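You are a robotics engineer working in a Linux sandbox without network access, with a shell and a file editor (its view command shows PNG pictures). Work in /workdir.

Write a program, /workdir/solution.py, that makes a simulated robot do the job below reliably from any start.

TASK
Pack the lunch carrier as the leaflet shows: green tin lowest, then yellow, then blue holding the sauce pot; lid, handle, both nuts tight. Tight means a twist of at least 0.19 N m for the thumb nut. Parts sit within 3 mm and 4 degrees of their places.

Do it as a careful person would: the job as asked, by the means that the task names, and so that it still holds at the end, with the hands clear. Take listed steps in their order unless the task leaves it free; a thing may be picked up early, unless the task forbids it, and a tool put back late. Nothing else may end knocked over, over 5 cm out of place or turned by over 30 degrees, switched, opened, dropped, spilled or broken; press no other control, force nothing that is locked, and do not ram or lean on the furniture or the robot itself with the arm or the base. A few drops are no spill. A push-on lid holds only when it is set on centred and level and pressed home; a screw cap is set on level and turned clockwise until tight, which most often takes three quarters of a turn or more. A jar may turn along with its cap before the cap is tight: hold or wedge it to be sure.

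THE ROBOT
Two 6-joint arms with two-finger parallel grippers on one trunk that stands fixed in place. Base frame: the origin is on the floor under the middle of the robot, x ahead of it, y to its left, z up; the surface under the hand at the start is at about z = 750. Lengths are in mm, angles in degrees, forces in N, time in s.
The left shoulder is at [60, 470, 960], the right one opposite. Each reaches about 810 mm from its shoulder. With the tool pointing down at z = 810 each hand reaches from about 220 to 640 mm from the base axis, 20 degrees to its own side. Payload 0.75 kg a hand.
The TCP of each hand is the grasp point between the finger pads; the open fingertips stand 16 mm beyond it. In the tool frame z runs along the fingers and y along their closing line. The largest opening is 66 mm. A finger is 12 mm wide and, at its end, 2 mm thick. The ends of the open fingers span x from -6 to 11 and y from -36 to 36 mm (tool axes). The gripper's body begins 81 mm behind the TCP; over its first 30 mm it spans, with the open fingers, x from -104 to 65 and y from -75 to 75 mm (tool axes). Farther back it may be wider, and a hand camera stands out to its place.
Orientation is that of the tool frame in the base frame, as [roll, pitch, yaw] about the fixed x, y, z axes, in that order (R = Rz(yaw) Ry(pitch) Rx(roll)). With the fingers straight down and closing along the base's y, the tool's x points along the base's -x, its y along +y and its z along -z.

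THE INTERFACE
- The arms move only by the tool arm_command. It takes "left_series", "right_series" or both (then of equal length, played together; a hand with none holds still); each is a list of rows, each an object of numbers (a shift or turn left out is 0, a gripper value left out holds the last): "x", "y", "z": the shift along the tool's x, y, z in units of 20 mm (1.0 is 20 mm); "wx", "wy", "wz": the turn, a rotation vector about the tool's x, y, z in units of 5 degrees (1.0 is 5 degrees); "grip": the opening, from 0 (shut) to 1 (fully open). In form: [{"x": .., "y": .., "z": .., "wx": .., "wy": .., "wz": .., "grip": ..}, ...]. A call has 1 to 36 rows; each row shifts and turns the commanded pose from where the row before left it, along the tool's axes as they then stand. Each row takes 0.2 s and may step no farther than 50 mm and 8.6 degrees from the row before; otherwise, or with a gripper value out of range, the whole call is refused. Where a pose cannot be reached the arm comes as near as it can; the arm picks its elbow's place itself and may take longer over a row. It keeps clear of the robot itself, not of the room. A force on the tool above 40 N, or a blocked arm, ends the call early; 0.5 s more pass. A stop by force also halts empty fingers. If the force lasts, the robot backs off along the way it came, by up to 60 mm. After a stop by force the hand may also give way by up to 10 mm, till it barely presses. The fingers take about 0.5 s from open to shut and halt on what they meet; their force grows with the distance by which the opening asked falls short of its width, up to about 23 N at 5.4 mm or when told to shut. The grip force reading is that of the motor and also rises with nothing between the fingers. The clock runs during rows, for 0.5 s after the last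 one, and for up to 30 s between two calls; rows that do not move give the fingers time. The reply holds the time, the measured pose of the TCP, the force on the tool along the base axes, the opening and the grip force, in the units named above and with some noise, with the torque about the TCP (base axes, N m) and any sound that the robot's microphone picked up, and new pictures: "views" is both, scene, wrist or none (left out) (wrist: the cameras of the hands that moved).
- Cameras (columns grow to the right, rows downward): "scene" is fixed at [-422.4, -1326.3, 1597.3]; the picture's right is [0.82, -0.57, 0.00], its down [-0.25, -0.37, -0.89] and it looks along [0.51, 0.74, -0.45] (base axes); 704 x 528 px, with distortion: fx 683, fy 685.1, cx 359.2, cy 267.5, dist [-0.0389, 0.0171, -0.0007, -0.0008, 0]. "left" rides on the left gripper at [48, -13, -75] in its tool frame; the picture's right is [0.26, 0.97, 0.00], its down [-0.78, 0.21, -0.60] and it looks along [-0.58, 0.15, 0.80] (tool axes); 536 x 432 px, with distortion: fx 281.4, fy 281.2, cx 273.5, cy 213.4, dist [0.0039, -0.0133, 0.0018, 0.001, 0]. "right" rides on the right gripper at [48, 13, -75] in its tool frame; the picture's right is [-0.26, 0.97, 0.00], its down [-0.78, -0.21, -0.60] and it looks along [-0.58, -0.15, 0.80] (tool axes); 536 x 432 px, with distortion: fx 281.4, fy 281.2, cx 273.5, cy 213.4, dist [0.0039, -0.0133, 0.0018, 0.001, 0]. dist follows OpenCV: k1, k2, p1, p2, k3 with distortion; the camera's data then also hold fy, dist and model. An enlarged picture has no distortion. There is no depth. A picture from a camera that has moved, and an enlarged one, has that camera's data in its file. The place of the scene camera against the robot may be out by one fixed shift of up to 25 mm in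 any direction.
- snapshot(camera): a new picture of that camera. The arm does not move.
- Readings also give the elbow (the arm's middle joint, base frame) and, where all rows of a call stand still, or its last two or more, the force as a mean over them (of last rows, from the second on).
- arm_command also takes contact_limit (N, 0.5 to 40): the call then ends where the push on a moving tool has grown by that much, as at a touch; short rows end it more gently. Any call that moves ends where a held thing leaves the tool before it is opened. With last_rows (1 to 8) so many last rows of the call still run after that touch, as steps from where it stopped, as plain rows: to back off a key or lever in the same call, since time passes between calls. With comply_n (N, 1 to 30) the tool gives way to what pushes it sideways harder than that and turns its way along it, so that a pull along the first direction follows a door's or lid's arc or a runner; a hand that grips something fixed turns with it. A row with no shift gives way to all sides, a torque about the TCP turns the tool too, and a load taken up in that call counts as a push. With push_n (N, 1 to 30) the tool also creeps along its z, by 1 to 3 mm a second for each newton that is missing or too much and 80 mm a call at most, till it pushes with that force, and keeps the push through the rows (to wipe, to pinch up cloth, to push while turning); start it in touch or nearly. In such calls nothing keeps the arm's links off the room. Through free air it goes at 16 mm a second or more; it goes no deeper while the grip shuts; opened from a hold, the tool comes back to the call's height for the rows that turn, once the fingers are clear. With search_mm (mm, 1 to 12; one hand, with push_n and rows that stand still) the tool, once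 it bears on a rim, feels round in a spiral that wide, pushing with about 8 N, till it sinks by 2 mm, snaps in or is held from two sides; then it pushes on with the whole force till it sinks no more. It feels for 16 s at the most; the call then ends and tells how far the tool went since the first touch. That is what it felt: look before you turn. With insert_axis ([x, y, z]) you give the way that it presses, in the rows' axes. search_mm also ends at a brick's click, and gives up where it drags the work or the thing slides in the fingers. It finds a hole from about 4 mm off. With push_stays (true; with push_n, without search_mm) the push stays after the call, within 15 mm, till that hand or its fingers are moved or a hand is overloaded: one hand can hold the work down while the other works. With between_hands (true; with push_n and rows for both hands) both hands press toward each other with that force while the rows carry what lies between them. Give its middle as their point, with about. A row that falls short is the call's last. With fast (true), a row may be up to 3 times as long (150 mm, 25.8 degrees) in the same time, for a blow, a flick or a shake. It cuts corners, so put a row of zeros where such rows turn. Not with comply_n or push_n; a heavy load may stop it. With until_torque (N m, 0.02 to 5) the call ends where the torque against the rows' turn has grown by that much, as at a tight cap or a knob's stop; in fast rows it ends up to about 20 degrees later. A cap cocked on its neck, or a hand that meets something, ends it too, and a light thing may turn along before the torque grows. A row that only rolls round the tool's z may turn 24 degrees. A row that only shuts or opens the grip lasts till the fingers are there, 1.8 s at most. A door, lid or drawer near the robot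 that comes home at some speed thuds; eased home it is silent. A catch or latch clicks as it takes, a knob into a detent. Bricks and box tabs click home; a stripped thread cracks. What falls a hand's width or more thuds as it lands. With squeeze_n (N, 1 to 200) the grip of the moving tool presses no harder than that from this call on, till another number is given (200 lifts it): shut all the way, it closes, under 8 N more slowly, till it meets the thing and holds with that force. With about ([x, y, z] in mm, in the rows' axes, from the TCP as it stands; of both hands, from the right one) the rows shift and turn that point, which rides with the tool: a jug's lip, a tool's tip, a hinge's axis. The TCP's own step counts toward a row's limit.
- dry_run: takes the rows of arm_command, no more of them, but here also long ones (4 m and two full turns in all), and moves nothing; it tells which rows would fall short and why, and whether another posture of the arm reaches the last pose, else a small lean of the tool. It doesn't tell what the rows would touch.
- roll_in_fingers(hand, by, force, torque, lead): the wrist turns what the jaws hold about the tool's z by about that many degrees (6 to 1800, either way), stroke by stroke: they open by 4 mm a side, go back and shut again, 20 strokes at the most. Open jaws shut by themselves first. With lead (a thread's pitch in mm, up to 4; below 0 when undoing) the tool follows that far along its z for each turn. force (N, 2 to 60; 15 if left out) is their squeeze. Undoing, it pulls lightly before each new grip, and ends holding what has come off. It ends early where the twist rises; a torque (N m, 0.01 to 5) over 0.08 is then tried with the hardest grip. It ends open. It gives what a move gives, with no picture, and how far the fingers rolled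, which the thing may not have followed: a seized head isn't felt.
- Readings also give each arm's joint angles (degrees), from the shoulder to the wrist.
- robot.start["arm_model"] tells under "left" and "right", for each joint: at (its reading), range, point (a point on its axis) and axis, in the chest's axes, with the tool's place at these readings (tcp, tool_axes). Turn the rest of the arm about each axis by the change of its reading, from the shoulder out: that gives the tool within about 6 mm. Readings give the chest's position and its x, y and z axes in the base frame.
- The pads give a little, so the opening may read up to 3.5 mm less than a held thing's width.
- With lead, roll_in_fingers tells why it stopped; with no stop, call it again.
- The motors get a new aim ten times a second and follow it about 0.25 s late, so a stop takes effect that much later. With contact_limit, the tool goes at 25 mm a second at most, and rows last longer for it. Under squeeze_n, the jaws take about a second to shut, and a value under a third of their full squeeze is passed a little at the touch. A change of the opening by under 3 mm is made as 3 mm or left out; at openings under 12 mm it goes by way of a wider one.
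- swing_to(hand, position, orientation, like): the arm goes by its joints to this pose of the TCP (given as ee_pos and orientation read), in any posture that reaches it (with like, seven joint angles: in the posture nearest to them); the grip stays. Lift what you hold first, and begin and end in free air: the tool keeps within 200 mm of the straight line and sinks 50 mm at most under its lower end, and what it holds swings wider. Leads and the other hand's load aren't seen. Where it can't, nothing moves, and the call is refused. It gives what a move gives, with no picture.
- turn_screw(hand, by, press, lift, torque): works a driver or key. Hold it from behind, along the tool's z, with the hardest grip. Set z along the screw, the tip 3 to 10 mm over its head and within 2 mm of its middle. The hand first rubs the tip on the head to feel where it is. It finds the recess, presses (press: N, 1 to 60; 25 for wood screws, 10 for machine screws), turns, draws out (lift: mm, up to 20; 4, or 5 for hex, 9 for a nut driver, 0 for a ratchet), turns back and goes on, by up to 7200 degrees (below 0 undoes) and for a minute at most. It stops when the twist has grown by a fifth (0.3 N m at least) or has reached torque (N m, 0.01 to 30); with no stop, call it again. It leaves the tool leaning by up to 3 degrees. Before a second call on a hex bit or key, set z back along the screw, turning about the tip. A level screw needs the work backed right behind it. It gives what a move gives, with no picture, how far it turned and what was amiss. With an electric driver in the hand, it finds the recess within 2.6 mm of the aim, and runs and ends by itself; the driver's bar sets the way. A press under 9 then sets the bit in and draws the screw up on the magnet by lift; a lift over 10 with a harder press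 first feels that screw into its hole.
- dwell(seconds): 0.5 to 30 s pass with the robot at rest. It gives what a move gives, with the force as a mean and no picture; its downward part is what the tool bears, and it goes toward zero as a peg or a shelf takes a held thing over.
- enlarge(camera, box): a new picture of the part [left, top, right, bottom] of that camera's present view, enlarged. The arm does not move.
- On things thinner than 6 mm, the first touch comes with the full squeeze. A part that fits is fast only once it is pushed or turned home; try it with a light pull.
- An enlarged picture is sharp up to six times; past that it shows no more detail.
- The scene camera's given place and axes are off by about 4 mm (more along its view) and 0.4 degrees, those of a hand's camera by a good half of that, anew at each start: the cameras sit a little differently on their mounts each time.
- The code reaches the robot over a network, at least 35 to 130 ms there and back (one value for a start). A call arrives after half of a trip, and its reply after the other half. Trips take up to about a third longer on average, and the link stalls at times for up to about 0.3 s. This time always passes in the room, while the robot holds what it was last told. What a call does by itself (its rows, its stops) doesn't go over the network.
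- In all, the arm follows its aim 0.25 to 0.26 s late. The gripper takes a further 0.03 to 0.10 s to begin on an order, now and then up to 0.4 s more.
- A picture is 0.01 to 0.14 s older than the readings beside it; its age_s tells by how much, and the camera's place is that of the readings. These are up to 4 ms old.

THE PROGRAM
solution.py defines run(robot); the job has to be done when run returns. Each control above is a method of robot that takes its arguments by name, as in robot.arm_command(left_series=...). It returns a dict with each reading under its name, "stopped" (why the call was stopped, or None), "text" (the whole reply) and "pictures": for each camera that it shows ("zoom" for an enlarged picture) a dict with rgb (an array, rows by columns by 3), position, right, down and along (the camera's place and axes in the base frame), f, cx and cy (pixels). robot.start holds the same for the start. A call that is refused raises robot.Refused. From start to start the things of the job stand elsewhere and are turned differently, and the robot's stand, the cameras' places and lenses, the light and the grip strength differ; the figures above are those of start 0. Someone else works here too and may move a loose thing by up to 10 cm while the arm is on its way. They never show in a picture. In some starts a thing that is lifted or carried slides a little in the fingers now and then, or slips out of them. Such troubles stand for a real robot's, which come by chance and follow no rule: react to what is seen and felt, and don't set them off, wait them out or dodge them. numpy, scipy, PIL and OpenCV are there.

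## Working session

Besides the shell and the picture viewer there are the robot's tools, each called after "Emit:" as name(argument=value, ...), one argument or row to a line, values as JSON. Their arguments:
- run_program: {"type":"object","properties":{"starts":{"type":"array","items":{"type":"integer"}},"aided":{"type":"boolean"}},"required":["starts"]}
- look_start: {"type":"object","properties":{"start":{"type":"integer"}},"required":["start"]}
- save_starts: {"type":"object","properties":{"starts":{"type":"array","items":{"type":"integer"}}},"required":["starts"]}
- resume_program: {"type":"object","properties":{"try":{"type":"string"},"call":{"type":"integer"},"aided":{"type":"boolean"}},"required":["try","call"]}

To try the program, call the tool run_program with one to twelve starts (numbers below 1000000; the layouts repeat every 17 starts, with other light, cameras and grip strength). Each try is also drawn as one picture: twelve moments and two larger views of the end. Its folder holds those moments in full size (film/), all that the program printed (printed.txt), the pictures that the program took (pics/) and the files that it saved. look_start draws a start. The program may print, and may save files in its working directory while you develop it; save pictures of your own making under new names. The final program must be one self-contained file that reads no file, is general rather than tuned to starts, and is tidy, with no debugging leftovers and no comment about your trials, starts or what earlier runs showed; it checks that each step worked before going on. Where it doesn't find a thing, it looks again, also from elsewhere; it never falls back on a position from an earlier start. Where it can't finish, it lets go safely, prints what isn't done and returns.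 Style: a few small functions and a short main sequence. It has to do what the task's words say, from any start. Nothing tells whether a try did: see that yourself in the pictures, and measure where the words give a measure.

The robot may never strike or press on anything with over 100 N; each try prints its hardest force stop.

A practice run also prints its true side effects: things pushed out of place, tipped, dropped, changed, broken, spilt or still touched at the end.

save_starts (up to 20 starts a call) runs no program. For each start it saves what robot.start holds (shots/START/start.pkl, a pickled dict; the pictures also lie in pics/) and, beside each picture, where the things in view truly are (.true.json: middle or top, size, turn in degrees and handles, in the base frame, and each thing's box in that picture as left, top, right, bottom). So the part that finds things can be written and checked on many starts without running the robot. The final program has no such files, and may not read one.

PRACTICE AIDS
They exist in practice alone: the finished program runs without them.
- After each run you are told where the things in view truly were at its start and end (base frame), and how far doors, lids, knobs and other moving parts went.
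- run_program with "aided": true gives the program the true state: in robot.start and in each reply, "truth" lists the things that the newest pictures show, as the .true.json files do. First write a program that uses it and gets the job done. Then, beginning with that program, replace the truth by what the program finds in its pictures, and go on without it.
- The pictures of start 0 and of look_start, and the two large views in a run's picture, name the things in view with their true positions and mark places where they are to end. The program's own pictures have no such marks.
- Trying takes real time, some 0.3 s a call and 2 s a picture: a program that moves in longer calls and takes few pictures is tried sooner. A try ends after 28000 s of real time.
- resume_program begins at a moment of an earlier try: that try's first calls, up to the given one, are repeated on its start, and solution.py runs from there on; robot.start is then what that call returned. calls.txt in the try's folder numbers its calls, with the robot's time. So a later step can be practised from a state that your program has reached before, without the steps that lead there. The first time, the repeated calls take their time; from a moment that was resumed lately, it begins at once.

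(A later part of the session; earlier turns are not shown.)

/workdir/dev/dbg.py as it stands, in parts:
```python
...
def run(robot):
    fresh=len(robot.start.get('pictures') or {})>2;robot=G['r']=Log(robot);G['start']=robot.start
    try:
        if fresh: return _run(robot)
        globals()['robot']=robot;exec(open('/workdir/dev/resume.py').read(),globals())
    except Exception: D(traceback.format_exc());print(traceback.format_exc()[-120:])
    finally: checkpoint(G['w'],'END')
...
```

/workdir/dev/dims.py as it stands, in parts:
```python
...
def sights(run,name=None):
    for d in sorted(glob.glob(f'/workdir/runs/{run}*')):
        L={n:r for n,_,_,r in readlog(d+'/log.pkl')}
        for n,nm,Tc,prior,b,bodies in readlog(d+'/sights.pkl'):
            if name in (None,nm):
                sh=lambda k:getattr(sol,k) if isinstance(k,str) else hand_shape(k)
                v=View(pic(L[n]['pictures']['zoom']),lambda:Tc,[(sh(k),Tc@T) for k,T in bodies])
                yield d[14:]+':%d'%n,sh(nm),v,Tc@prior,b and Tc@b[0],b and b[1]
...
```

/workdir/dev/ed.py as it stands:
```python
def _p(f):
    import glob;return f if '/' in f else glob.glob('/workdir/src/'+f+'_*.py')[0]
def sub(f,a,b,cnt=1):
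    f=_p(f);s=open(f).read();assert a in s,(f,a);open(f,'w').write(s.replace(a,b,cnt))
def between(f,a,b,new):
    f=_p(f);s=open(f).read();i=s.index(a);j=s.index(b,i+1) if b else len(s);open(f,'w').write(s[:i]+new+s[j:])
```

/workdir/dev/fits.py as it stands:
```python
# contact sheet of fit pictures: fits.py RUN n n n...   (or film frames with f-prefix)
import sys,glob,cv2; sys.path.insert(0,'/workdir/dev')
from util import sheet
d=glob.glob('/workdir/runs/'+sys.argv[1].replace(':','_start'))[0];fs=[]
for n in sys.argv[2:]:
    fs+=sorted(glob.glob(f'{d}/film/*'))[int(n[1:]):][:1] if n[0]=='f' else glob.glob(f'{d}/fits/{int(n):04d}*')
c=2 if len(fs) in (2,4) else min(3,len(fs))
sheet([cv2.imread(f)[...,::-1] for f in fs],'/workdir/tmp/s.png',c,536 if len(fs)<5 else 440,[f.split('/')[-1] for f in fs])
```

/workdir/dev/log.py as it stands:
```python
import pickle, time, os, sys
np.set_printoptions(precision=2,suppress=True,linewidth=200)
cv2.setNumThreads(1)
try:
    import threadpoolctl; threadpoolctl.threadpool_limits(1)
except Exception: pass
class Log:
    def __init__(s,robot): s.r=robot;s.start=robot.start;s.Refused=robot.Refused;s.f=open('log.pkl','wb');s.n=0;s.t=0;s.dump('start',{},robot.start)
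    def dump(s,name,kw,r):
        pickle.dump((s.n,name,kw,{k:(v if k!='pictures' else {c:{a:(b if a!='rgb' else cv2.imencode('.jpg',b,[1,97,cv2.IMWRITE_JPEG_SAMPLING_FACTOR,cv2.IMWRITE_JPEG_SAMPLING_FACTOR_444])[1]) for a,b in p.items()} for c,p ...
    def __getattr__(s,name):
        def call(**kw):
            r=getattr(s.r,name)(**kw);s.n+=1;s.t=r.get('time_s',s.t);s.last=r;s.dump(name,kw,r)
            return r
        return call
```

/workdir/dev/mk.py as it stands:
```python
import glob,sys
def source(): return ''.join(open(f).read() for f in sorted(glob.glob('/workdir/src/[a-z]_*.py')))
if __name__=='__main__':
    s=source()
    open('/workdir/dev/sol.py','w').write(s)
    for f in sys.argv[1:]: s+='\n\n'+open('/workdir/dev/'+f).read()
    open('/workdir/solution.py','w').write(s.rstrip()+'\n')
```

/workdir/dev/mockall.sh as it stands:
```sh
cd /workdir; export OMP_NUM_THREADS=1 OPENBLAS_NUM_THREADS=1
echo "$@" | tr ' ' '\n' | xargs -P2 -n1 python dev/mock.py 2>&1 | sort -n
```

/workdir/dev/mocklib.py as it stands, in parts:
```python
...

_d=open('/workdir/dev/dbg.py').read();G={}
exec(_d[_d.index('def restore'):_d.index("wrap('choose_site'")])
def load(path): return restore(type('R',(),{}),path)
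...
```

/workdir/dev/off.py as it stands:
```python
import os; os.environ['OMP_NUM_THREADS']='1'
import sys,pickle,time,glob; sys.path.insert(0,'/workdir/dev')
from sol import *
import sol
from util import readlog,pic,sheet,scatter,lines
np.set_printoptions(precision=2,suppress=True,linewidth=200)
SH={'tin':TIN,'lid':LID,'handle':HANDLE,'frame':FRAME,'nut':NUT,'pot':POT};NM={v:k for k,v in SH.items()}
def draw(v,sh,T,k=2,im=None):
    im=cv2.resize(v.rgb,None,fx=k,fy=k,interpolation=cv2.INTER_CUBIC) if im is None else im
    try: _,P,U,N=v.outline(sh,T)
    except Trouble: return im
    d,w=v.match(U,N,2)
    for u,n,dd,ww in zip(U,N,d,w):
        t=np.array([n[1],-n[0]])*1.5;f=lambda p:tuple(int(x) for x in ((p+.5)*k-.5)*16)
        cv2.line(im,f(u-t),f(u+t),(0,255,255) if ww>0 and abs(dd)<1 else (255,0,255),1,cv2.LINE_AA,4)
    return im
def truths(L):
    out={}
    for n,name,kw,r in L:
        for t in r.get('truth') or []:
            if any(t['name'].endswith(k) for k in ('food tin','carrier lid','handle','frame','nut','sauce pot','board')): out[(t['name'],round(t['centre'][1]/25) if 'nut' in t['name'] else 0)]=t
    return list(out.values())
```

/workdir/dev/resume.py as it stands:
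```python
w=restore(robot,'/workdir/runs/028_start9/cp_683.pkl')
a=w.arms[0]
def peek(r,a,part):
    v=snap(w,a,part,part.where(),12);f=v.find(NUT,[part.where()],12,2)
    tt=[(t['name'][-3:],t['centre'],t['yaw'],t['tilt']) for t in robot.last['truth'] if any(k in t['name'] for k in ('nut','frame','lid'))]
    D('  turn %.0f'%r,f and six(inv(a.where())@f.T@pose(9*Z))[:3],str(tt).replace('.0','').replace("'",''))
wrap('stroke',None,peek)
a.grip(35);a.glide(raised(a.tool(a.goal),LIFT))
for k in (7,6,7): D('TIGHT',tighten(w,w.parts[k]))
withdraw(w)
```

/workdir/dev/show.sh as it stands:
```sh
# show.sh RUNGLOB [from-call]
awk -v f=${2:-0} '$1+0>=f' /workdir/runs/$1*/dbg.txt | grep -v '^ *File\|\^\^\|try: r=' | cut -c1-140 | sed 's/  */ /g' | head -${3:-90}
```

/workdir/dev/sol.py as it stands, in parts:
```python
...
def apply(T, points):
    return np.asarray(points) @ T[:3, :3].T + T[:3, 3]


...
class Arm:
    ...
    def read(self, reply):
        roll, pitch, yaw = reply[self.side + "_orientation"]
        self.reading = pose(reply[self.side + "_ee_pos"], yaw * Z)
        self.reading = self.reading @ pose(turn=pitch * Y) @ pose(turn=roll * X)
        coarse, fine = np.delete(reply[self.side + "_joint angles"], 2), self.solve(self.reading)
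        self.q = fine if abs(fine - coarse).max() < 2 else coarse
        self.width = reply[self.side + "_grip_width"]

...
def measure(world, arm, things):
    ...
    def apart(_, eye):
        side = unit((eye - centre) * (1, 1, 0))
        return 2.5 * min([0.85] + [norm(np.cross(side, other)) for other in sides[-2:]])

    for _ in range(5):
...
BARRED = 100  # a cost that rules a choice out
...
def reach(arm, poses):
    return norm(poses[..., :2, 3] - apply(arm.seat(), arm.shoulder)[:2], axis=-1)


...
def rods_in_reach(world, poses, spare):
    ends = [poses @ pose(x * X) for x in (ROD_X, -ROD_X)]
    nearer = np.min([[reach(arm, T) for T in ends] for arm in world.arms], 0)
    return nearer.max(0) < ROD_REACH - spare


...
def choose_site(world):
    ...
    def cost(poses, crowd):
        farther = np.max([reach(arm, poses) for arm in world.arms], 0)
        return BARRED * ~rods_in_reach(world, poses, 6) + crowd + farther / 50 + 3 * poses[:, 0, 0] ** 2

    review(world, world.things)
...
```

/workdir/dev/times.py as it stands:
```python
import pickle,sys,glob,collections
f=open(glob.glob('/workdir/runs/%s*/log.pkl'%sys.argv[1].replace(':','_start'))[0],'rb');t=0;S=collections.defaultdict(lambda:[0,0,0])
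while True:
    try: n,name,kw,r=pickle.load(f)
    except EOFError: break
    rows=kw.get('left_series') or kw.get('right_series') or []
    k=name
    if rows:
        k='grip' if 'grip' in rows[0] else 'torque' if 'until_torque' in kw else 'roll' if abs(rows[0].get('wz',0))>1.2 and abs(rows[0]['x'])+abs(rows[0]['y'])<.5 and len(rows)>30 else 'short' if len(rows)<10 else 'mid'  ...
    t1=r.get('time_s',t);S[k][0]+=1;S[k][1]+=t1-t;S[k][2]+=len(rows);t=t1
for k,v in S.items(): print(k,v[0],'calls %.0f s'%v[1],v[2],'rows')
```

```bash
cd /workdir && python - <<'E'
import sys; sys.path.insert(0,'dev')
from ed import *
sub('g','''        return 2.5 * min([0.85] + [norm(np.cross(side, other)) for other in sides[-2:]])
''','''        shut_in = arm.sign * side[1] > -0.3  # behind the other arm
        return 2.5 * min([0.85] + [norm(np.cross(side, s)) for s in sides[-2:]]) - 20 * shut_in
''')
sub('k','''        farther = np.max([reach(arm, poses) for arm in world.arms], 0)
        return BARRED * ~rods_in_reach(world, poses, 6) + crowd + farther / 50 + 3 * poses[:, 0, 0] ** 2
''','''        farther = np.max([reach(arm, poses) for arm in world.arms], 0, initial=585)
        askew = poses[:, 0, 0] ** 2
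        return BARRED * ~rods_in_reach(world, poses, 6) + crowd + farther / 50 + 3 * askew
''')
s=open('dev/log.py').read()
s=s.replace("r=getattr(s.r,name)(**kw);s.n+=1;","t0=time.time();r=getattr(s.r,name)(**kw);r['real']=time.time()-t0;s.n+=1;")
open('dev/log.py','w').write(s)
s=open('dev/times.py').read()
s=s.replace("[0,0,0])","[0,0,0,0])").replace(";t=t1",";t=t1;S[k][3]+=r.get('real',0)").replace("'rows')","'rows','real %.0f'%v[3])")
open('dev/times.py','w').write(s)
E
python dev/mk.py; sh dev/mockall.sh 3 5 9 10 11 13 | cut -c1-250; sh dev/show.sh 034_start37 222 22; python dev/fits.py 034:37 226 230 236
```

```text
3 12 frame:l0>(369,18,90) GREEN:l0 YELLOW:r0 BLUE:l0 SAUCE:l0 LID:r0 HANDLE:l30 NUT:r0 nut:r15>(257,-30,-150) NUT:l0 hold:r44 hold:l45 | 59s
5 13 handle:l0>(307,326,-90) nut:l15>(355,310,-120) frame:l0>(323,54,-104) GREEN:l0 YELLOW:r0 BLUE:l0 SAUCE:l0 LID:r0 HANDLE:l0 NUT:r0 NUT:l0 hold:r59 hold:l45 | 42s
9 13 handle:r0>(435,-288,-104) frame:r0>(379,-16,-90) GREEN:l15 YELLOW:r0 BLUE:l0 SAUCE:r15 LID:r0 HANDLE:r15 NUT:r0 nut:r15>(307,112,-90) NUT:l0 hold:r44 hold:l45 | 37s
10 14 handle:l0>(360,338,-91) yellow:r0>(375,-157,-76) frame:l0>(402,1,-91) GREEN:l15 YELLOW:r0 BLUE:l0 SAUCE:l15 LID:r0 HANDLE:l15 NUT:r0 nut:l0>(348,130,-31) NUT:l0 hold:r45 hold:l44 | 39s
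11 14 handle:l0>(389,178,-120) nut:r0>(357,2,0) nut:l15>(445,162,29) frame:l0>(381,34,-104) GREEN:l0 YELLOW:r15 BLUE:l0 SAUCE:l0 LID:r0 HANDLE:l15 NUT:r0 NUT:l0 hold:r59 hold:l45 | 40s
13 14 handle:l0>(323,110,-104) frame:r0>(379,-18,-90) GREEN:l15 YELLOW:r0 BLUE:l0 sauce:l0>(307,222,150) SAUCE:l15 LID:r0 HANDLE:l15 NUT:r0 nut:r15>(307,110,-90) NUT:l0 hold:r45 hold:l44 | 43s
 223 488 let go 2.2
 226 492 saw yellow tin l 0.85/225 n 1 [369.2 0.9 803.3] err [ 0.2 -5.1 0.6] yaw -0.4 tilt 0.2/0 z [803.0, 846.0]
 227 492 saw frame l 0.66/185 n 1 flat [368.5 0.2 758. ] err [ 0.6 -3.8 0. ] yaw -0.0 tilt 0.0/0 z [758.0, 920.0]
 229 500 saw yellow tin l 0.80/209 n 2 [369.1 0.8 803.3] err [ 0.1 -5.1 0.6] yaw -0.6 tilt 0.1/0 z [803.0, 846.0]
 230 500 saw frame l 0.65/169 n 1 flat [372. -2.3 758. ] err [ 4. -6.2 0. ] yaw -1.6 tilt 0.0/0 z [758.0, 920.0]
 232 509 saw yellow tin l 0.81/197 n 1 [369.2 1.7 802.7] err [ 0.1 -4.3 -0. ] yaw -0.3 tilt 0.4/0 z [803.0, 846.0]
 233 509 saw frame l 0.57/129 n 1 flat [363.6 -4.1 758. ] err [-4.4 -8.2 0. ] yaw 2.9 tilt 0.0/0 z [758.0, 920.0]
 235 517 saw yellow tin l 0.77/206 n 1 [369.7 1.1 803.5] err [ 0.7 -4.9 0.8] yaw -0.5 tilt 0.1/0 z [803.0, 846.0]
 236 517 saw frame l 0.61/165 n 1 flat [370.2 -4.5 758. ] err [ 2.2 -8.5 -0. ] yaw -0.0 tilt 0.0/0 z [758.0, 920.0]
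 239 528 saw yellow tin l 0.78/205 n 2 [372. 1.5 802.6] err [ 3. -4.5 -0.1] yaw -2.4 tilt 0.1/0 z [803.0, 846.0]
 240 528 saw frame l 0.63/162 n 1 [369.7 1.1 759. ] err [ 7. -2.8 0.8] yaw -2.2 tilt 3.8/0 z [758.0, 920.0]
 240 528 !! measure lost the frame
 240 528 == checkpoint RECOVER lost the frame cpu 69 unknowns 498
 246 545 saw yellow tin l 0.75/246 n 1 [369.8 2.4 803.3] err [ 0.8 -3.7 0.6] yaw -0.3 tilt 0.1/0 z [803.0, 846.0]
 247 545 saw frame l 0.74/238 n 1 flat [368.1 1. 758. ] err [ 0.1 -3. 0. ] yaw -0.5 tilt 0.0/0 z [758.0, 920.0]
 249 552 saw yellow tin l 0.84/246 n 2 [369.4 2.1 802.9] err [ 0.4 -3.9 0.2] yaw -0.3 tilt 0.1/0 z [803.0, 846.0]
 250 552 saw frame l 0.72/201 n 2 flat [368.2 0.9 758. ] err [ 0.2 -3.1 0. ] yaw 0.2 tilt 0.0/0 z [758.0, 920.0]
 250 552 == checkpoint fit_part yellow tin cpu 73 unknowns 534
 253 561 saw yellow tin l 0.78/74 n 3 [369.1 2. 803.1] err [ 0.1 -4. 0.4] yaw -0.4 tilt 0.1/0 z [803.0, 846.0]
 255 565 trimmed in 0 [-0.1 0.1 0.6] w 22.8
 257 570 let go 2.2
 261 581 saw yellow tin r 0.74/193 n 1 [369.9 2.1 802.5] err [ 0.9 -3.9 -0.2] yaw 1.4 tilt 0.1/0 z [803.0, 846.0]
```

View /workdir/tmp/s.png

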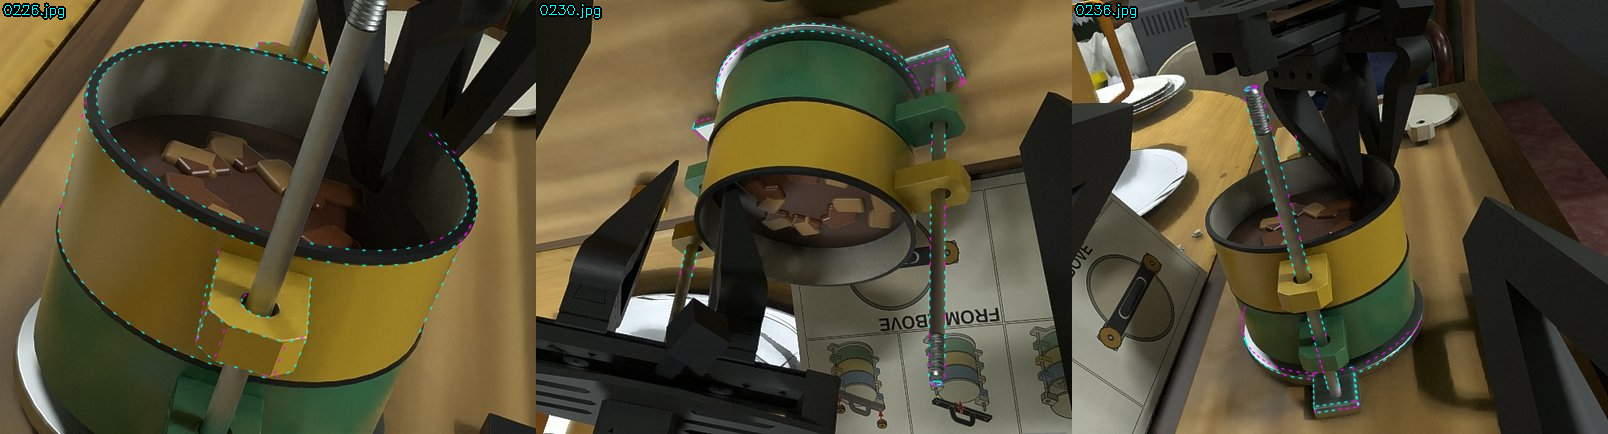

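```bash
cd /workdir && python - <<'E'
s=open('dev/dbg.py').read()
s=s.replace("    fresh=len(","    if time.time()-os.path.getmtime('/workdir/solution.py')>900: return print('late')\n    fresh=len(")
open('dev/dbg.py','w').write(s)
s=open('dev/log.py').read()
s=s.replace("            t0=time.time();r=","            if time.time()-T0>LIMIT: raise RuntimeError('real time')\n            t0=time.time();r=").replace("class Log:","T0=time.time();LIMIT=6000\nclass Log:")
open('dev/log.py','w').write(s)
E
python dev/mk.py log.py dbg.py; (for i in 1 2 3; do sleep 240; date; top -bn1 | head -22 | cut -c1-100; done > tmp/top.txt 2>&1 &)
```

```text
(no output)
```

Emit:
run_program(
  starts=[51,52,55,56,57,58,61,63,64,65],
  aided=true,
)

```text
start 51: the program ran to its end; ended at 1132 s after 532 calls; force stops 0; side effects: none; picture: runs/035_start51/film.png
truly, at the start (base frame, mm): carrier frame middle [516.0, -39.0, 839.0], turned -90.0 degrees; green food tin middle [522.0, 146.0, 779.0], turned -90.0 degrees; yellow food tin middle [436.0, -224.0, 779.0], turned -90.0 degrees; blue food tin middle [496.0, 359.0, 779.0], turned 138.0 degrees; red sauce pot middle [416.0, 167.0, 769.0], turned 19.0 degrees; carrier lid middle [525.0, -369.0, 768.0], turned -90.0 degrees; carrier handle middle [406.0, -33.0, 781.0], turned -90.0 degrees; thumb nut middle [438.0, -371.0, 765.0], turned -126.0 degrees; thumb nut middle [598.0, -217.0, 760.0], turned -46.0 degrees; long bamboo board middle [481.0, -39.0, 754.0], turned -90.0 degrees
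truly, at the end (base frame, mm): carrier frame middle [416.0, -3.0, 839.0], turned -88.0 degrees; green food tin middle [417.0, -4.0, 786.0], turned -88.0 degrees; yellow food tin middle [416.0, -3.0, 824.0], turned -88.0 degrees; blue food tin middle [417.0, -4.0, 862.0], turned 92.0 degrees; red sauce pot middle [417.0, -5.0, 865.0], turned -6.0 degrees; carrier lid middle [417.0, -3.0, 889.0], turned -88.0 degrees; carrier handle middle [416.0, -3.0, 922.0], turned -88.0 degrees; thumb nut middle [418.0, -71.0, 915.0], turned -32.0 degrees; thumb nut middle [598.0, -217.0, 760.0], turned -46.0 degrees
the nut has moved
no clear way for the right arm
no way to bring the nut to the frame
no way to bring the nut to the frame
no way to bring the nut to the frame
no way to bring the nut to the frame
no way to bring the nut to the frame
no way to bring the nut to the frame
no way to bring the nut to the frame
no way to bring the nut to the frame
Not done: put on the second nut; run it down; tighten the second nut; tighten the first nut

start 52: the program ran to its end; ended at 1608 s after 818 calls; force stops 0; side effects: none; picture: runs/035_start52/film.png
truly, at the start (base frame, mm): carrier frame middle [524.0, -37.0, 839.0], turned -91.0 degrees; green food tin middle [532.0, 148.0, 779.0], turned -91.0 degrees; yellow food tin middle [441.0, -220.0, 779.0], turned -91.0 degrees; blue food tin middle [478.0, 376.0, 779.0], turned -18.0 degrees; red sauce pot middle [440.0, 192.0, 769.0], turned 41.0 degrees; carrier lid middle [482.0, -414.0, 768.0], turned 27.0 degrees; carrier handle middle [414.0, -30.0, 781.0], turned -91.0 degrees; thumb nut middle [526.0, -189.0, 765.0], turned -109.0 degrees; thumb nut middle [374.0, -116.0, 762.0],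 turned -153.0 degrees; long bamboo board middle [489.0, -36.0, 754.0], turned -91.0 degrees; lunch leaflet middle [713.0, -35.0, 874.0], turned -90.0 degrees
truly, at the end (base frame, mm): carrier frame middle [424.0, -9.0, 839.0], turned -87.0 degrees; green food tin middle [425.0, -9.0, 786.0], turned -87.0 degrees; yellow food tin middle [426.0, -9.0, 824.0], turned -87.0 degrees; blue food tin middle [425.0, -9.0, 862.0], turned -86.0 degrees; red sauce pot middle [426.0, -10.0, 865.0], turned 15.0 degrees; carrier lid middle [425.0, -8.0, 889.0], turned 93.0 degrees; carrier handle middle [425.0, -9.0, 922.0], turned -87.0 degrees; thumb nut middle [428.0, -77.0, 915.0], turned -23.0 degrees; thumb nut middle [374.0, -117.0, 761.0], turned -159.0 degrees
lost the nut
lost the nut
the nut has moved
lost the nut
lost the nut
lost the nut
lost the nut
no way to bring the nut to the frame
no way to bring the nut to the frame
no way to bring the nut to the frame
no way to bring the nut to the frame
no way to bring the nut to the frame
no way to bring the nut to the frame
no way to bring the nut to the frame
no way to bring the nut to the frame
no way to bring the nut to the frame
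Not done: put on the second nut; run it down; tighten the second nut; tighten the first nut

start 55: the program ran to its end; ended at 1304 s after 656 calls; force stops 0; side effects: none; picture: runs/035_start55/film.png
truly, at the start (base frame, mm): carrier frame middle [573.0, -91.0, 839.0], turned -90.0 degrees; green food tin middle [577.0, 94.0, 779.0], turned -90.0 degrees; yellow food tin middle [492.0, -253.0, 779.0], turned -178.0 degrees; blue food tin middle [501.0, 286.0, 779.0], turned -59.0 degrees; red sauce pot middle [462.0, 78.0, 769.0], turned -90.0 degrees; carrier lid middle [654.0, -418.0, 767.0], turned -89.0 degrees; carrier handle middle [440.0, -36.0, 781.0], turned -95.0 degrees; thumb nut middle [464.0, -356.0, 765.0], turned 83.0 degrees; thumb nut middle [641.0, -287.0, 765.0], turned 4.0 degrees; long bamboo board middle [538.0, -92.0, 754.0], turned -90.0 degrees
truly, at the end (base frame, mm): carrier frame middle [480.0, -180.0, 839.0], turned -68.0 degrees; green food tin middle [479.0, -179.0, 786.0], turned -68.0 degrees; yellow food tin middle [480.0, -180.0, 824.0], turned 112.0 degrees; blue food tin middle [481.0, -181.0, 862.0], turned 112.0 degrees; red sauce pot middle [481.0, -181.0, 865.0], turned -103.0 degrees; carrier lid middle [656.0, -418.0, 767.0], turned -89.0 degrees; carrier handle middle [548.0, -427.0, 781.0], turned -120.0 degrees; thumb nut middle [464.0, -357.0, 765.0], turned 83.0 degrees; thumb nut middle [641.0, -288.0, 765.0], turned 4.0 degrees
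lost the green tin
the sauce pot does not sit right
the sauce pot does not sit right
the sauce pot does not sit right
the sauce pot does not sit right
the sauce pot does not sit right
the sauce pot does not sit right
the sauce pot does not sit right
the sauce pot does not sit right
the sauce pot does not sit right
the sauce pot does not sit right
Not done: put on the sauce pot; put on the lid; put on the handle; put on the first nut; run it down; put on the second nut; run it down; tighten the second nut; tighten the first nut

start 56: the program ran to its end; ended at 1722 s after 753 calls; force stops 0; side effects: none; picture: runs/035_start56/film.png
truly, at the start (base frame, mm): carrier frame middle [422.0, 70.0, 839.0], turned -90.0 degrees; green food tin middle [426.0, 255.0, 779.0], turned -90.0 degrees; yellow food tin middle [309.0, -196.0, 779.0], turned 93.0 degrees; blue food tin middle [361.0, 490.0, 779.0], turned -166.0 degrees; red sauce pot middle [325.0, 210.0, 769.0], turned -100.0 degrees; carrier lid middle [471.0, -248.0, 768.0], turned 124.0 degrees; carrier handle middle [312.0, 75.0, 781.0], turned -90.0 degrees; thumb nut middle [409.0, -75.0, 765.0], turned -35.0 degrees; thumb nut middle [356.0, -39.0, 765.0], turned -61.0 degrees; long bamboo board middle [387.0, 70.0, 754.0], turned -90.0 degrees; rice crumb middle [550.0, -98.0, 753.0], turned 50.0 degrees; rice crumb middle [562.0, -76.0, 753.0], turned -90.0 degrees; rice crumb middle [557.0, -32.0, 753.0], turned 120.0 degrees; rice crumb middle [590.0, -52.0, 753.0], turned -20.0 degrees; rice crumb middle [622.0, -64.0, 753.0], turned -170.0 degrees; lunch leaflet middle [613.0, 115.0, 874.0], turned -90.0 degrees
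truly, at the end (base frame, mm): carrier frame middle [316.0, 58.0, 839.0], turned -104.0 degrees; green food tin middle [317.0, 58.0, 787.0], turned -104.0 degrees; yellow food tin middle [316.0, 59.0, 824.0], turned 75.0 degrees; blue food tin middle [316.0, 58.0, 862.0], turned 76.0 degrees; red sauce pot middle [316.0, 58.0, 865.0], turned -137.0 degrees; carrier lid middle [316.0, 59.0, 889.0], turned 76.0 degrees; carrier handle middle [316.0, 58.0, 922.0], turned -104.0 degrees; thumb nut middle [300.0, -8.0, 914.0], turned 129.0 degrees; thumb nut middle [333.0, 124.0, 914.0], turned 16.0 degrees; pitcher lid middle [803.0, -380.0, 985.0], turned -170.0 degrees; dish rag middle [669.0, 414.0, 753.0], its own corners [[570.0, 520.0, 754.0], [652.0, 272.0, 754.0], [762.0, 309.0, 755.0], [684.0, 554.0, 753.0]], 99% lying open; amber pitcher middle [779.0, -384.0, 860.0], turned -170.0 degrees
lost the yellow tin
the nut has moved

start 57: the program ran to its end; ended at 1813 s after 961 calls; force stops 0; side effects: none; picture: runs/035_start57/film.png
truly, at the start (base frame, mm): carrier frame middle [579.0, -110.0, 839.0], turned -90.0 degrees; green food tin middle [523.0, 96.0, 779.0], turned -88.0 degrees; yellow food tin middle [500.0, -295.0, 779.0], turned -90.0 degrees; blue food tin middle [566.0, 287.0, 779.0], turned 73.0 degrees; red sauce pot middle [428.0, 57.0, 767.0], turned -173.0 degrees; carrier lid middle [505.0, -485.0, 768.0], turned 166.0 degrees; carrier handle middle [447.0, -106.0, 781.0], turned -94.0 degrees; thumb nut middle [635.0, -220.0, 765.0], turned -71.0 degrees; thumb nut middle [583.0, -282.0, 765.0], turned -97.0 degrees; long bamboo board middle [544.0, -110.0, 754.0], turned -90.0 degrees
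truly, at the end (base frame, mm): carrier frame middle [579.0, -110.0, 839.0], turned -90.0 degrees; green food tin middle [523.0, 96.0, 779.0], turned -88.0 degrees; yellow food tin middle [500.0, -295.0, 779.0], turned -90.0 degrees; blue food tin middle [566.0, 287.0, 779.0], turned 73.0 degrees; red sauce pot middle [428.0, 57.0, 767.0], turned -173.0 degrees; carrier lid middle [505.0, -485.0, 768.0], turned 166.0 degrees; carrier handle middle [447.0, -106.0, 781.0], turned -94.0 degrees; thumb nut middle [635.0, -220.0, 765.0], turned -71.0 degrees; thumb nut middle [583.0, -282.0, 765.0], turned -97.0 degrees
cannot find: blue tin
cannot find: blue tin
cannot find: blue tin
cannot find: blue tin
cannot find: blue tin
cannot find: blue tin
cannot find: blue tin
cannot find: blue tin
cannot find: blue tin
cannot find: blue tin
Not done: find the parts; choose a place for the frame; lay the sauce pot ready; lay the lid ready; lay the handle ready; lay the nut ready; lay the nut ready; put on the green tin; put on the yellow tin; put on the blue tin; put on the sauce pot; put on the lid; put on the handle; put on the first nut; run it down; put on the second nut; run it down; tighten the second nut; tighten the first nut

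start 58: the program ran to its end; ended at 1710 s after 810 calls; force stops 0; side effects: none; picture: runs/035_start58/film.png
truly, at the start (base frame, mm): carrier frame middle [480.0, -2.0, 839.0], turned -90.0 degrees; green food tin middle [483.0, 183.0, 779.0], turned -90.0 degrees; yellow food tin middle [400.0, -163.0, 779.0], turned -174.0 degrees; blue food tin middle [361.0, 383.0, 779.0], turned 117.0 degrees; red sauce pot middle [327.0, 215.0, 767.0], turned 178.0 degrees; carrier lid middle [492.0, -332.0, 768.0], turned -90.0 degrees; carrier handle middle [345.0, 50.0, 781.0], turned 78.0 degrees; thumb nut middle [553.0, -191.0, 765.0], turned 48.0 degrees; thumb nut middle [382.0, -306.0, 765.0], turned 143.0 degrees; long bamboo board middle [445.0, -3.0, 754.0], turned -90.0 degrees; lunch leaflet middle [663.0, 15.0, 874.0], turned -90.0 degrees
truly, at the end (base frame, mm): carrier frame middle [435.0, 2.0, 839.0], turned -96.0 degrees; green food tin middle [436.0, 1.0, 787.0], turned -96.0 degrees; yellow food tin middle [436.0, 2.0, 824.0], turned -96.0 degrees; blue food tin middle [435.0, 1.0, 862.0], turned 84.0 degrees; red sauce pot middle [436.0, 0.0, 865.0], turned 136.0 degrees; carrier lid middle [435.0, 2.0, 889.0], turned -96.0 degrees; carrier handle middle [435.0, 1.0, 922.0], turned 84.0 degrees; thumb nut middle [442.0, 69.0, 914.0], turned -50.0 degrees; thumb nut middle [428.0, -66.0, 914.0], turned 93.0 degrees
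lost the yellow tin
lost the frame
the nut has moved

start 61: the program ran to its end; ended at 1193 s after 577 calls; force stops 0; side effects: none; picture: runs/035_start61/film.png
truly, at the start (base frame, mm): carrier frame middle [471.0, 80.0, 839.0], turned -91.0 degrees; green food tin middle [479.0, 265.0, 779.0], turned -91.0 degrees; yellow food tin middle [389.0, -104.0, 779.0], turned -91.0 degrees; blue food tin middle [468.0, 447.0, 779.0], turned -149.0 degrees; red sauce pot middle [367.0, 220.0, 769.0], turned 24.0 degrees; carrier lid middle [453.0, -299.0, 768.0], turned -3.0 degrees; carrier handle middle [361.0, 87.0, 781.0], turned -91.0 degrees; thumb nut middle [492.0, -206.0, 765.0], turned -17.0 degrees; thumb nut middle [323.0, 131.0, 762.0], turned -115.0 degrees; long bamboo board middle [436.0, 81.0, 754.0], turned -91.0 degrees; lunch leaflet middle [659.0, 69.0, 874.0], turned -89.0 degrees
truly, at the end (base frame, mm): carrier frame middle [384.0, 3.0, 839.0], turned -96.0 degrees; green food tin middle [384.0, 3.0, 786.0], turned -96.0 degrees; yellow food tin middle [384.0, 4.0, 824.0], turned -96.0 degrees; blue food tin middle [384.0, 3.0, 862.0], turned 84.0 degrees; red sauce pot middle [384.0, 2.0, 865.0], turned -8.0 degrees; carrier lid middle [383.0, 4.0, 889.0], turned 85.0 degrees; carrier handle middle [384.0, 3.0, 922.0], turned -96.0 degrees; thumb nut middle [492.0, -206.0, 765.0], turned -17.0 degrees; thumb nut middle [323.0, 131.0, 761.0], turned -118.0 degrees
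the left arm stopped: stopped in row 6 (left hand): the held thing left the tool; the commanded pose is now the measured one
lost the frame
lost the frame
lost the nut
no way to bring the nut to the frame
no way to bring the nut to the frame
no way to bring the nut to the frame
no way to bring the nut to the frame
no way to bring the nut to the frame
no way to bring the nut to the frame
no way to bring the nut to the frame
no way to bring the nut to the frame
no way to bring the nut to the frame
Not done: put on the first nut; run it down; put on the second nut; run it down; tighten the second nut; tighten the first nut

start 63: the program ran to its end; ended at 1335 s after 667 calls; force stops 0; side effects: lc handle on the floor; picture: runs/035_start63/film.png
truly, at the start (base frame, mm): carrier frame middle [530.0, 100.0, 839.0], turned -90.0 degrees; green food tin middle [523.0, 278.0, 779.0], turned 5.0 degrees; yellow food tin middle [450.0, -85.0, 779.0], turned -90.0 degrees; blue food tin middle [461.0, 514.0, 779.0], turned -8.0 degrees; red sauce pot middle [437.0, 404.0, 769.0], turned 118.0 degrees; carrier lid middle [593.0, -222.0, 768.0], turned 72.0 degrees; carrier handle middle [388.0, 90.0, 781.0], turned -90.0 degrees; thumb nut middle [565.0, -35.0, 765.0], turned -90.0 degrees; thumb nut middle [439.0, 137.0, 765.0], turned -34.0 degrees; long bamboo board middle [495.0, 100.0, 754.0], turned -90.0 degrees; lunch leaflet middle [713.0, 115.0, 874.0], turned -90.0 degrees
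truly, at the end (base frame, mm): carrier frame middle [435.0, 114.0, 839.0], turned -104.0 degrees; green food tin middle [436.0, 113.0, 786.0], turned -104.0 degrees; yellow food tin middle [436.0, 114.0, 824.0], turned -104.0 degrees; blue food tin middle [436.0, 114.0, 862.0], turned -105.0 degrees; red sauce pot middle [437.0, 113.0, 865.0], turned 78.0 degrees; carrier lid middle [435.0, 115.0, 889.0], turned 76.0 degrees; carrier handle middle [575.0, 70.0, 8.0], turned 69.0 degrees; thumb nut middle [406.0, 278.0, 765.0], turned -93.0 degrees; thumb nut middle [440.0, 324.0, 765.0], turned -1.0 degrees
the left arm stopped: stopped in row 6 (left hand): the held thing left the tool; the commanded pose is now the measured one
the left hand does not get to its place
the left arm stopped: stopped in row 7 (left hand): the held thing left the tool; the commanded pose is now the measured one
lost the yellow tin
no clear way for the left arm
no way to bring the handle to the frame
no way to bring the handle to the frame
no way to bring the handle to the frame
no way to bring the handle to the frame
no way to bring the handle to the frame
no way to bring the handle to the frame
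no way to bring the handle to the frame
no way to bring the handle to the frame
no way to bring the handle to the frame
no way to bring the handle to the frame
Not done: put on the handle; put on the first nut; run it down; put on the second nut; run it down; tighten the second nut; tighten the first nut

start 64: the program ran to its end; ended at 1649 s after 713 calls; force stops 0; side effects: none; picture: runs/035_start64/film.png
truly, at the start (base frame, mm): carrier frame middle [430.0, -50.0, 839.0], turned -90.0 degrees; green food tin middle [435.0, 135.0, 779.0], turned -90.0 degrees; yellow food tin middle [350.0, -235.0, 779.0], turned -90.0 degrees; blue food tin middle [401.0, 322.0, 779.0], turned 148.0 degrees; red sauce pot middle [276.0, 196.0, 766.0], turned 139.0 degrees; carrier lid middle [462.0, -429.0, 768.0], turned -171.0 degrees; carrier handle middle [320.0, -45.0, 781.0], turned -90.0 degrees; thumb nut middle [447.0, -276.0, 765.0], turned 107.0 degrees; thumb nut middle [349.0, -341.0, 765.0], turned 87.0 degrees; long bamboo board middle [395.0, -50.0, 754.0], turned -90.0 degrees; lunch leaflet middle [613.0, -35.0, 874.0], turned -90.0 degrees; dish rag middle [669.0, 264.0, 753.0], its own corners [[570.0, 370.0, 754.0], [652.0, 122.0, 754.0], [762.0, 159.0, 755.0], [684.0, 404.0, 753.0]], 99% lying open
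truly, at the end (base frame, mm): carrier frame middle [373.0, -17.0, 839.0], turned -87.0 degrees; green food tin middle [374.0, -16.0, 786.0], turned -87.0 degrees; yellow food tin middle [374.0, -16.0, 824.0], turned -86.0 degrees; blue food tin middle [374.0, -17.0, 862.0], turned 93.0 degrees; red sauce pot middle [373.0, -17.0, 865.0], turned 119.0 degrees; carrier lid middle [374.0, -16.0, 889.0], turned -87.0 degrees; carrier handle middle [373.0, -16.0, 922.0], turned -87.0 degrees; thumb nut middle [369.0, 51.0, 914.0], turned -42.0 degrees; thumb nut middle [377.0, -85.0, 914.0], turned 31.0 degrees; rice crumb middle [550.0, -248.0, 753.0], turned 50.0 degrees; pitcher lid middle [803.0, -530.0, 985.0], turned -170.0 degrees; rice crumb middle [562.0, -226.0, 753.0], turned -90.0 degrees; rice crumb middle [557.0, -182.0, 753.0], turned 120.0 degrees; rice crumb middle [590.0, -202.0, 753.0], turned -20.0 degrees

start 65: the program ran to its end; ended at 1785 s after 840 calls; force stops 0; side effects: none; picture: runs/035_start65/film.png
truly, at the start (base frame, mm): carrier frame middle [524.0, 17.0, 839.0], turned -91.0 degrees; green food tin middle [531.0, 202.0, 779.0], turned -91.0 degrees; yellow food tin middle [442.0, -167.0, 779.0], turned -91.0 degrees; blue food tin middle [439.0, 393.0, 779.0], turned -78.0 degrees; red sauce pot middle [396.0, 162.0, 769.0], turned -17.0 degrees; carrier lid middle [561.0, -366.0, 768.0], turned 150.0 degrees; carrier handle middle [414.0, 23.0, 781.0], turned -91.0 degrees; thumb nut middle [604.0, -135.0, 760.0], turned 156.0 degrees; thumb nut middle [425.0, -297.0, 765.0], turned -42.0 degrees; long bamboo board middle [489.0, 18.0, 754.0], turned -91.0 degrees; lunch leaflet middle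 [713.0, 65.0, 874.0], turned -90.0 degrees; rice crumb middle [690.0, -102.0, 753.0], turned -20.0 degrees
truly, at the end (base frame, mm): carrier frame middle [430.0, 16.0, 839.0], turned -111.0 degrees; green food tin middle [431.0, 16.0, 786.0], turned -111.0 degrees; yellow food tin middle [430.0, 16.0, 824.0], turned -110.0 degrees; blue food tin middle [430.0, 15.0, 862.0], turned -110.0 degrees; red sauce pot middle [431.0, 15.0, 865.0], turned -10.0 degrees; carrier lid middle [430.0, 16.0, 889.0], turned 70.0 degrees; carrier handle middle [430.0, 15.0, 922.0], turned -110.0 degrees; thumb nut middle [454.0, 79.0, 914.0], turned 8.0 degrees; thumb nut middle [406.0, -48.0, 914.0], turned 99.0 degrees
the left hand does not get to its place
the left hand does not get to its place
```

```bash
cd /workdir; sed -n 24,40p tmp/top.txt
```

```text
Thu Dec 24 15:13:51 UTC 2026
top - 15:13:51 up  6:12,  0 users,  load average: 1.02, 1.14, 1.08
Tasks: 122 total, 2 running, 120 sleep, 0 d-sleep, 0 stopped, 0 zombie
%Cpu(s): 48.8 us,  4.9 sy,  0.0 ni, 43.9 id,  0.0 wa,  0.0 hi,  2.4 si,  0.0 st 
MiB Mem :   3984.7 total,   2306.1 free,   1375.8 used,    532.8 buff/cache     
MiB Swap:      0.0 total,      0.0 free,      0.0 used.   2609.0 avail Mem 

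  PID USER      PR  NI    VIRT    RES    SHR S  %CPU  %MEM     TIME+ COMMAND
 5585 agent     20   0  501596 166396  55488 S  79.1   4.1   0:47.05 python3.13
 5655 agent     20   0  504068 168852  55556 R   9.9   4.1   0:32.64 python3.13
 5582 agent     20   0   19832  16128   8708 S   4.9   0.4   0:01.02 python3.13
 5652 agent     20   0   19660  16060   8724 S   4.9   0.4   0:00.85 python3.13
    1 root      10 -10   78460  23976  10072 S   0.0   0.6   1:06.42 process_a+
    2 root      20   0       0      0      0 S   0.0   0.0   0:00.00 kthreadd
    3 root      20   0       0      0      0 S   0.0   0.0   0:00.00 pool_work+
    4 root       0 -20       0      0      0 I   0.0   0.0   0:00.00 kworker/R+
    5 root       0 -20       0      0      0 I   0.0   0.0   0:00.00 kworker/R+
```

```bash
cd /workdir && python dev/times.py 035:64; cat > dev/sights.py <<'E'
import sys; sys.path.insert(0,'/workdir/dev')
from off import *
f=open(glob.glob('/workdir/runs/'+sys.argv[1].replace(':','_start'))[0]+'/sights.pkl','rb');a,b_=int(sys.argv[3]),int(sys.argv[4])
while True:
    try: n,nm,C,T0,b,bodies=pickle.load(f)
    except EOFError: break
    if nm==sys.argv[2] and a<=n<=b_ and b:
        sh=getattr(sol,nm);T=C@b[0];print(n,apply(T,sh.middle).round(1),'%.2f'%b[1],'up',T[:3,2].round(2),'d %.0f'%norm(b[0][:3,3]))
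E
python dev/sights.py 035:57 TIN 0 110; grep 'saw.*tin' runs/035_start57/dbg.txt | head -4 | cut -c1-110; grep 'sauce\|POT' runs/035_start55/dbg.txt | grep -v checkpoint | sed 's/  */ /g' | cut -c1-110 | sed -n 4,28p
```

```text
start 1 calls 0 s 0 rows real 0
mid 80 calls 409 s 1409 rows real 537
swing_to 2 calls 2 s 0 rows real 2
long 64 calls 507 s 2066 rows real 723
enlarge 196 calls 0 s 0 rows real 369
short 252 calls 444 s 1144 rows real 777
grip 85 calls 110 s 85 rows real 255
roll 6 calls 47 s 216 rows real 85
torque 28 calls 130 s 631 rows real 502
7 [545.6  92.8 807.4] 0.45 up [-0.07 -0.    1.  ] d 529
8 [599.6 279.5 791.7] 0.23 up [ 0.02 -0.02  1.  ] d 459
15 [494.8  70.1 782.3] 0.37 up [ 0.01 -0.03  1.  ] d 414
16 [551.3 256.6 772.8] 0.64 up [0.06 0.07 1.  ] d 398
17 [ 530.2 -111.8  772.5] 0.27 up [-0.02 -0.02  1.  ] d 522
25 [ 489.1 -296.5  760.5] 0.89 up [-0.01 -0.02  1.  ] d 444
26 [ 544.9 -169.   781.4] 0.28 up [0.01 0.01 1.  ] d 514
30 [ 504.4 -311.6  758.6] 0.86 up [0.01 0.02 1.  ] d 508
31 [509.3  82.1 753.5] 0.73 up [0.01 0.   1.  ] d 477
36 [504.9  79.3 774.8] 0.92 up [0.03 0.   1.  ] d 503
37 [ 493.1 -314.6  781.9] 0.78 up [-0.02  0.02  1.  ] d 406
38 [ 559.3 -138.3  779. ] 0.38 up [-0.04 -0.    1.  ] d 427
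47 [ 550.3 -147.4  783. ] 0.33 up [-0. -0.  1.] d 452
51 [519.7  93.4 780.2] 0.85 up [-0.03  0.01  1.  ] d 383
52 [570.3 -93.7 783.6] 0.35 up [-0.02 -0.01  1.  ] d 453
57 [ 545.8 -194.8  787.3] 0.25 up [0.04 0.05 1.  ] d 575
58 [ 486.9 -510.4  768.8] 0.28 up [ 0.13 -0.05  0.99] d 413
62 [510.   79.3 783.8] 0.92 up [-0.    0.01  1.  ] d 431
63 [564.6 -72.6 779.7] 0.31 up [-0.01  0.    1.  ] d 545
68 [ 558.6 -137.6  777.2] 0.34 up [-0.01 -0.02  1.  ] d 421
72 [ 568.8 -152.5  780.8] 0.33 up [-0.02  0.02  1.  ] d 447
76 [513.8  82.5 782.2] 0.87 up [-0.01  0.01  1.  ] d 393
81 [ 545.  -173.3  777.3] 0.22 up [-0.03 -0.02  1.  ] d 572
82 [ 486.6 -504.4  768.9] 0.27 up [-0.05  0.05  1.  ] d 409
86 [563.4 270.6 772.3] 0.41 up [0.06 0.07 1.  ] d 403
87 [572.8 -79.1 778.2] 0.30 up [0.02 0.01 1.  ] d 586
92 [ 555.2 -134.6  778.1] 0.34 up [-0.02 -0.01  1.  ] d 427
96 [ 557.3 -132.7  772.6] 0.32 up [-0.01  0.01  1.  ] d 457
101 [ 558.4 -103.6  774.5] 0.33 up [-0.02  0.    1.  ] d 480
102 [684.7 -13.6 778.6] 0.15 up [ 0.03 -0.03  1.  ] d 482
107 [ 550.7 -168.4  781.8] 0.32 up [0. 0. 1.] d 550
108 [ 495.2 -496.7  770.2] 0.32 up [-0.21 -0.09  0.97] d 391
  16     29   saw yellow tin l 0.64/173 n 1 flat [560.9 263.7 758. ] err [ 60.9 558.7   0.3] yaw 21.8 tilt 0.0
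  31     54   saw green tin r 0.73/286 n 1 flat [517.4  75.2 758. ] err [ -5.6 -20.8   0.3] yaw 1.3 tilt 0.0/0
  36     70   saw green tin r 0.92/291 n 2 flat [517.2  77.5 758. ] err [ -5.8 -18.5   0.3] yaw 0.3 tilt 0.0/0
  51     88   saw green tin l 0.85/265 n 3 flat [517.3  82.4 758. ] err [ -5.7 -13.6   0.3] yaw 0.3 tilt 0.0/0
 224 479 saw sauce pot l 0.76/153 n 4 flat [459.3 80.8 758. ] err [-2.7 2.8 0.5] yaw 0.0 tilt 0.0/0 z [758.0, 
 345 728 saw sauce pot l 0.69/150 n 5 flat [459.2 80.7 758. ] err [-2.8 2.7 0.5] yaw 0.0 tilt 0.0/0 z [758.0, 
 408 851 PICK sauce pot right lean 30 [-1. -1. 28.] -> [ 470. -154. 854. 0. 0. -12.]
 412 866 saw sauce pot r 0.80/132 n 6 flat [459.4 80.6 757.9] err [-2.6 2.6 0.4] yaw 0.0 tilt 0.0/0 z [758.0, 
 421 884 saw sauce pot r 0.53/110 n 1 [ 472.3 -152.1 885.6] err [ 1.3 3.7 -1.9] yaw 0.0 tilt 1.0/1 z [887.0, 9
 423 892 saw sauce pot l 0.65/91 n 2 [ 469.4 -154.3 884.1] err [-0.6 2.5 -0.4] yaw 0.0 tilt 0.9/0 z [884.0, 90
 426 900 saw sauce pot l 0.67/72 n 3 [ 468.8 -154.9 882.4] err [-1.1 3. -0.1] yaw 0.0 tilt 1.0/0 z [883.0, 906
 430 904 saw sauce pot l 0.76/72 n 4 [ 471.6 -153.9 867.9] err [-0.5 3. -0.6] yaw 0.0 tilt 1.1/1 z [868.0, 892
 430 904 off_seat sauce pot [ 1.6 14.7 1.2]
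 441 916 saw sauce pot l 0.68/69 n 5 [ 470.2 -154.7 863.8] err [-0.9 3.2 -0.7] yaw 0.0 tilt 0.7/1 z [864.0, 88
 441 916 off_seat sauce pot [ 0.1 10.5 0.8]
 441 916 off_seat sauce pot [ 0.1 10.5 0.8]
 442 918 off_seat sauce pot [2.6 0.5 0.4]
 444 919 saw sauce pot r 0.64/109 n 6 [ 468.2 -155.9 853.8] err [-0.7 3.2 -0.7] yaw 0.0 tilt 0.9/1 z [854.0, 8
 444 919 off_seat sauce pot [2.6 0.4 0.8]
 449 928 saw sauce pot r 0.65/150 n 1 [ 475.5 -153. 852.8] err [ 1.4 3.1 -0.7] yaw 0.0 tilt 0.5/0 z [854.0, 87
 449 928 off_seat sauce pot [ 5.3 -0.6 0.5]
 453 935 saw sauce pot r 0.69/150 n 1 [ 476.4 -152.7 852.9] err [ 0.4 3.3 -0.6] yaw 0.0 tilt 0.3/0 z [854.0, 8
 453 935 off_seat sauce pot [ 6.3 -0.5 0.3]
 457 943 saw sauce pot r 0.66/149 n 1 [ 476.3 -153.3 853.4] err [-0.6 2.7 -0.1] yaw 0.0 tilt 0.5/0 z [854.0, 8
 457 943 off_seat sauce pot [6. 0.1 0.4]
 461 951 saw sauce pot r 0.65/150 n 1 [ 476.9 -153.3 853.3] err [-0. 3.6 -0.2] yaw 0.0 tilt 0.3/0 z [854.0, 87
 461 951 off_seat sauce pot [ 6.6 -0.1 0.2]
 461 951 !! slide_on the sauce pot does not sit right
 465 966 saw sauce pot r 0.60/137 n 1 [ 477.1 -154.4 853.6] err [0.2 2.8 0.1] yaw 0.0 tilt 4.6/0 z [854.0, 877
```

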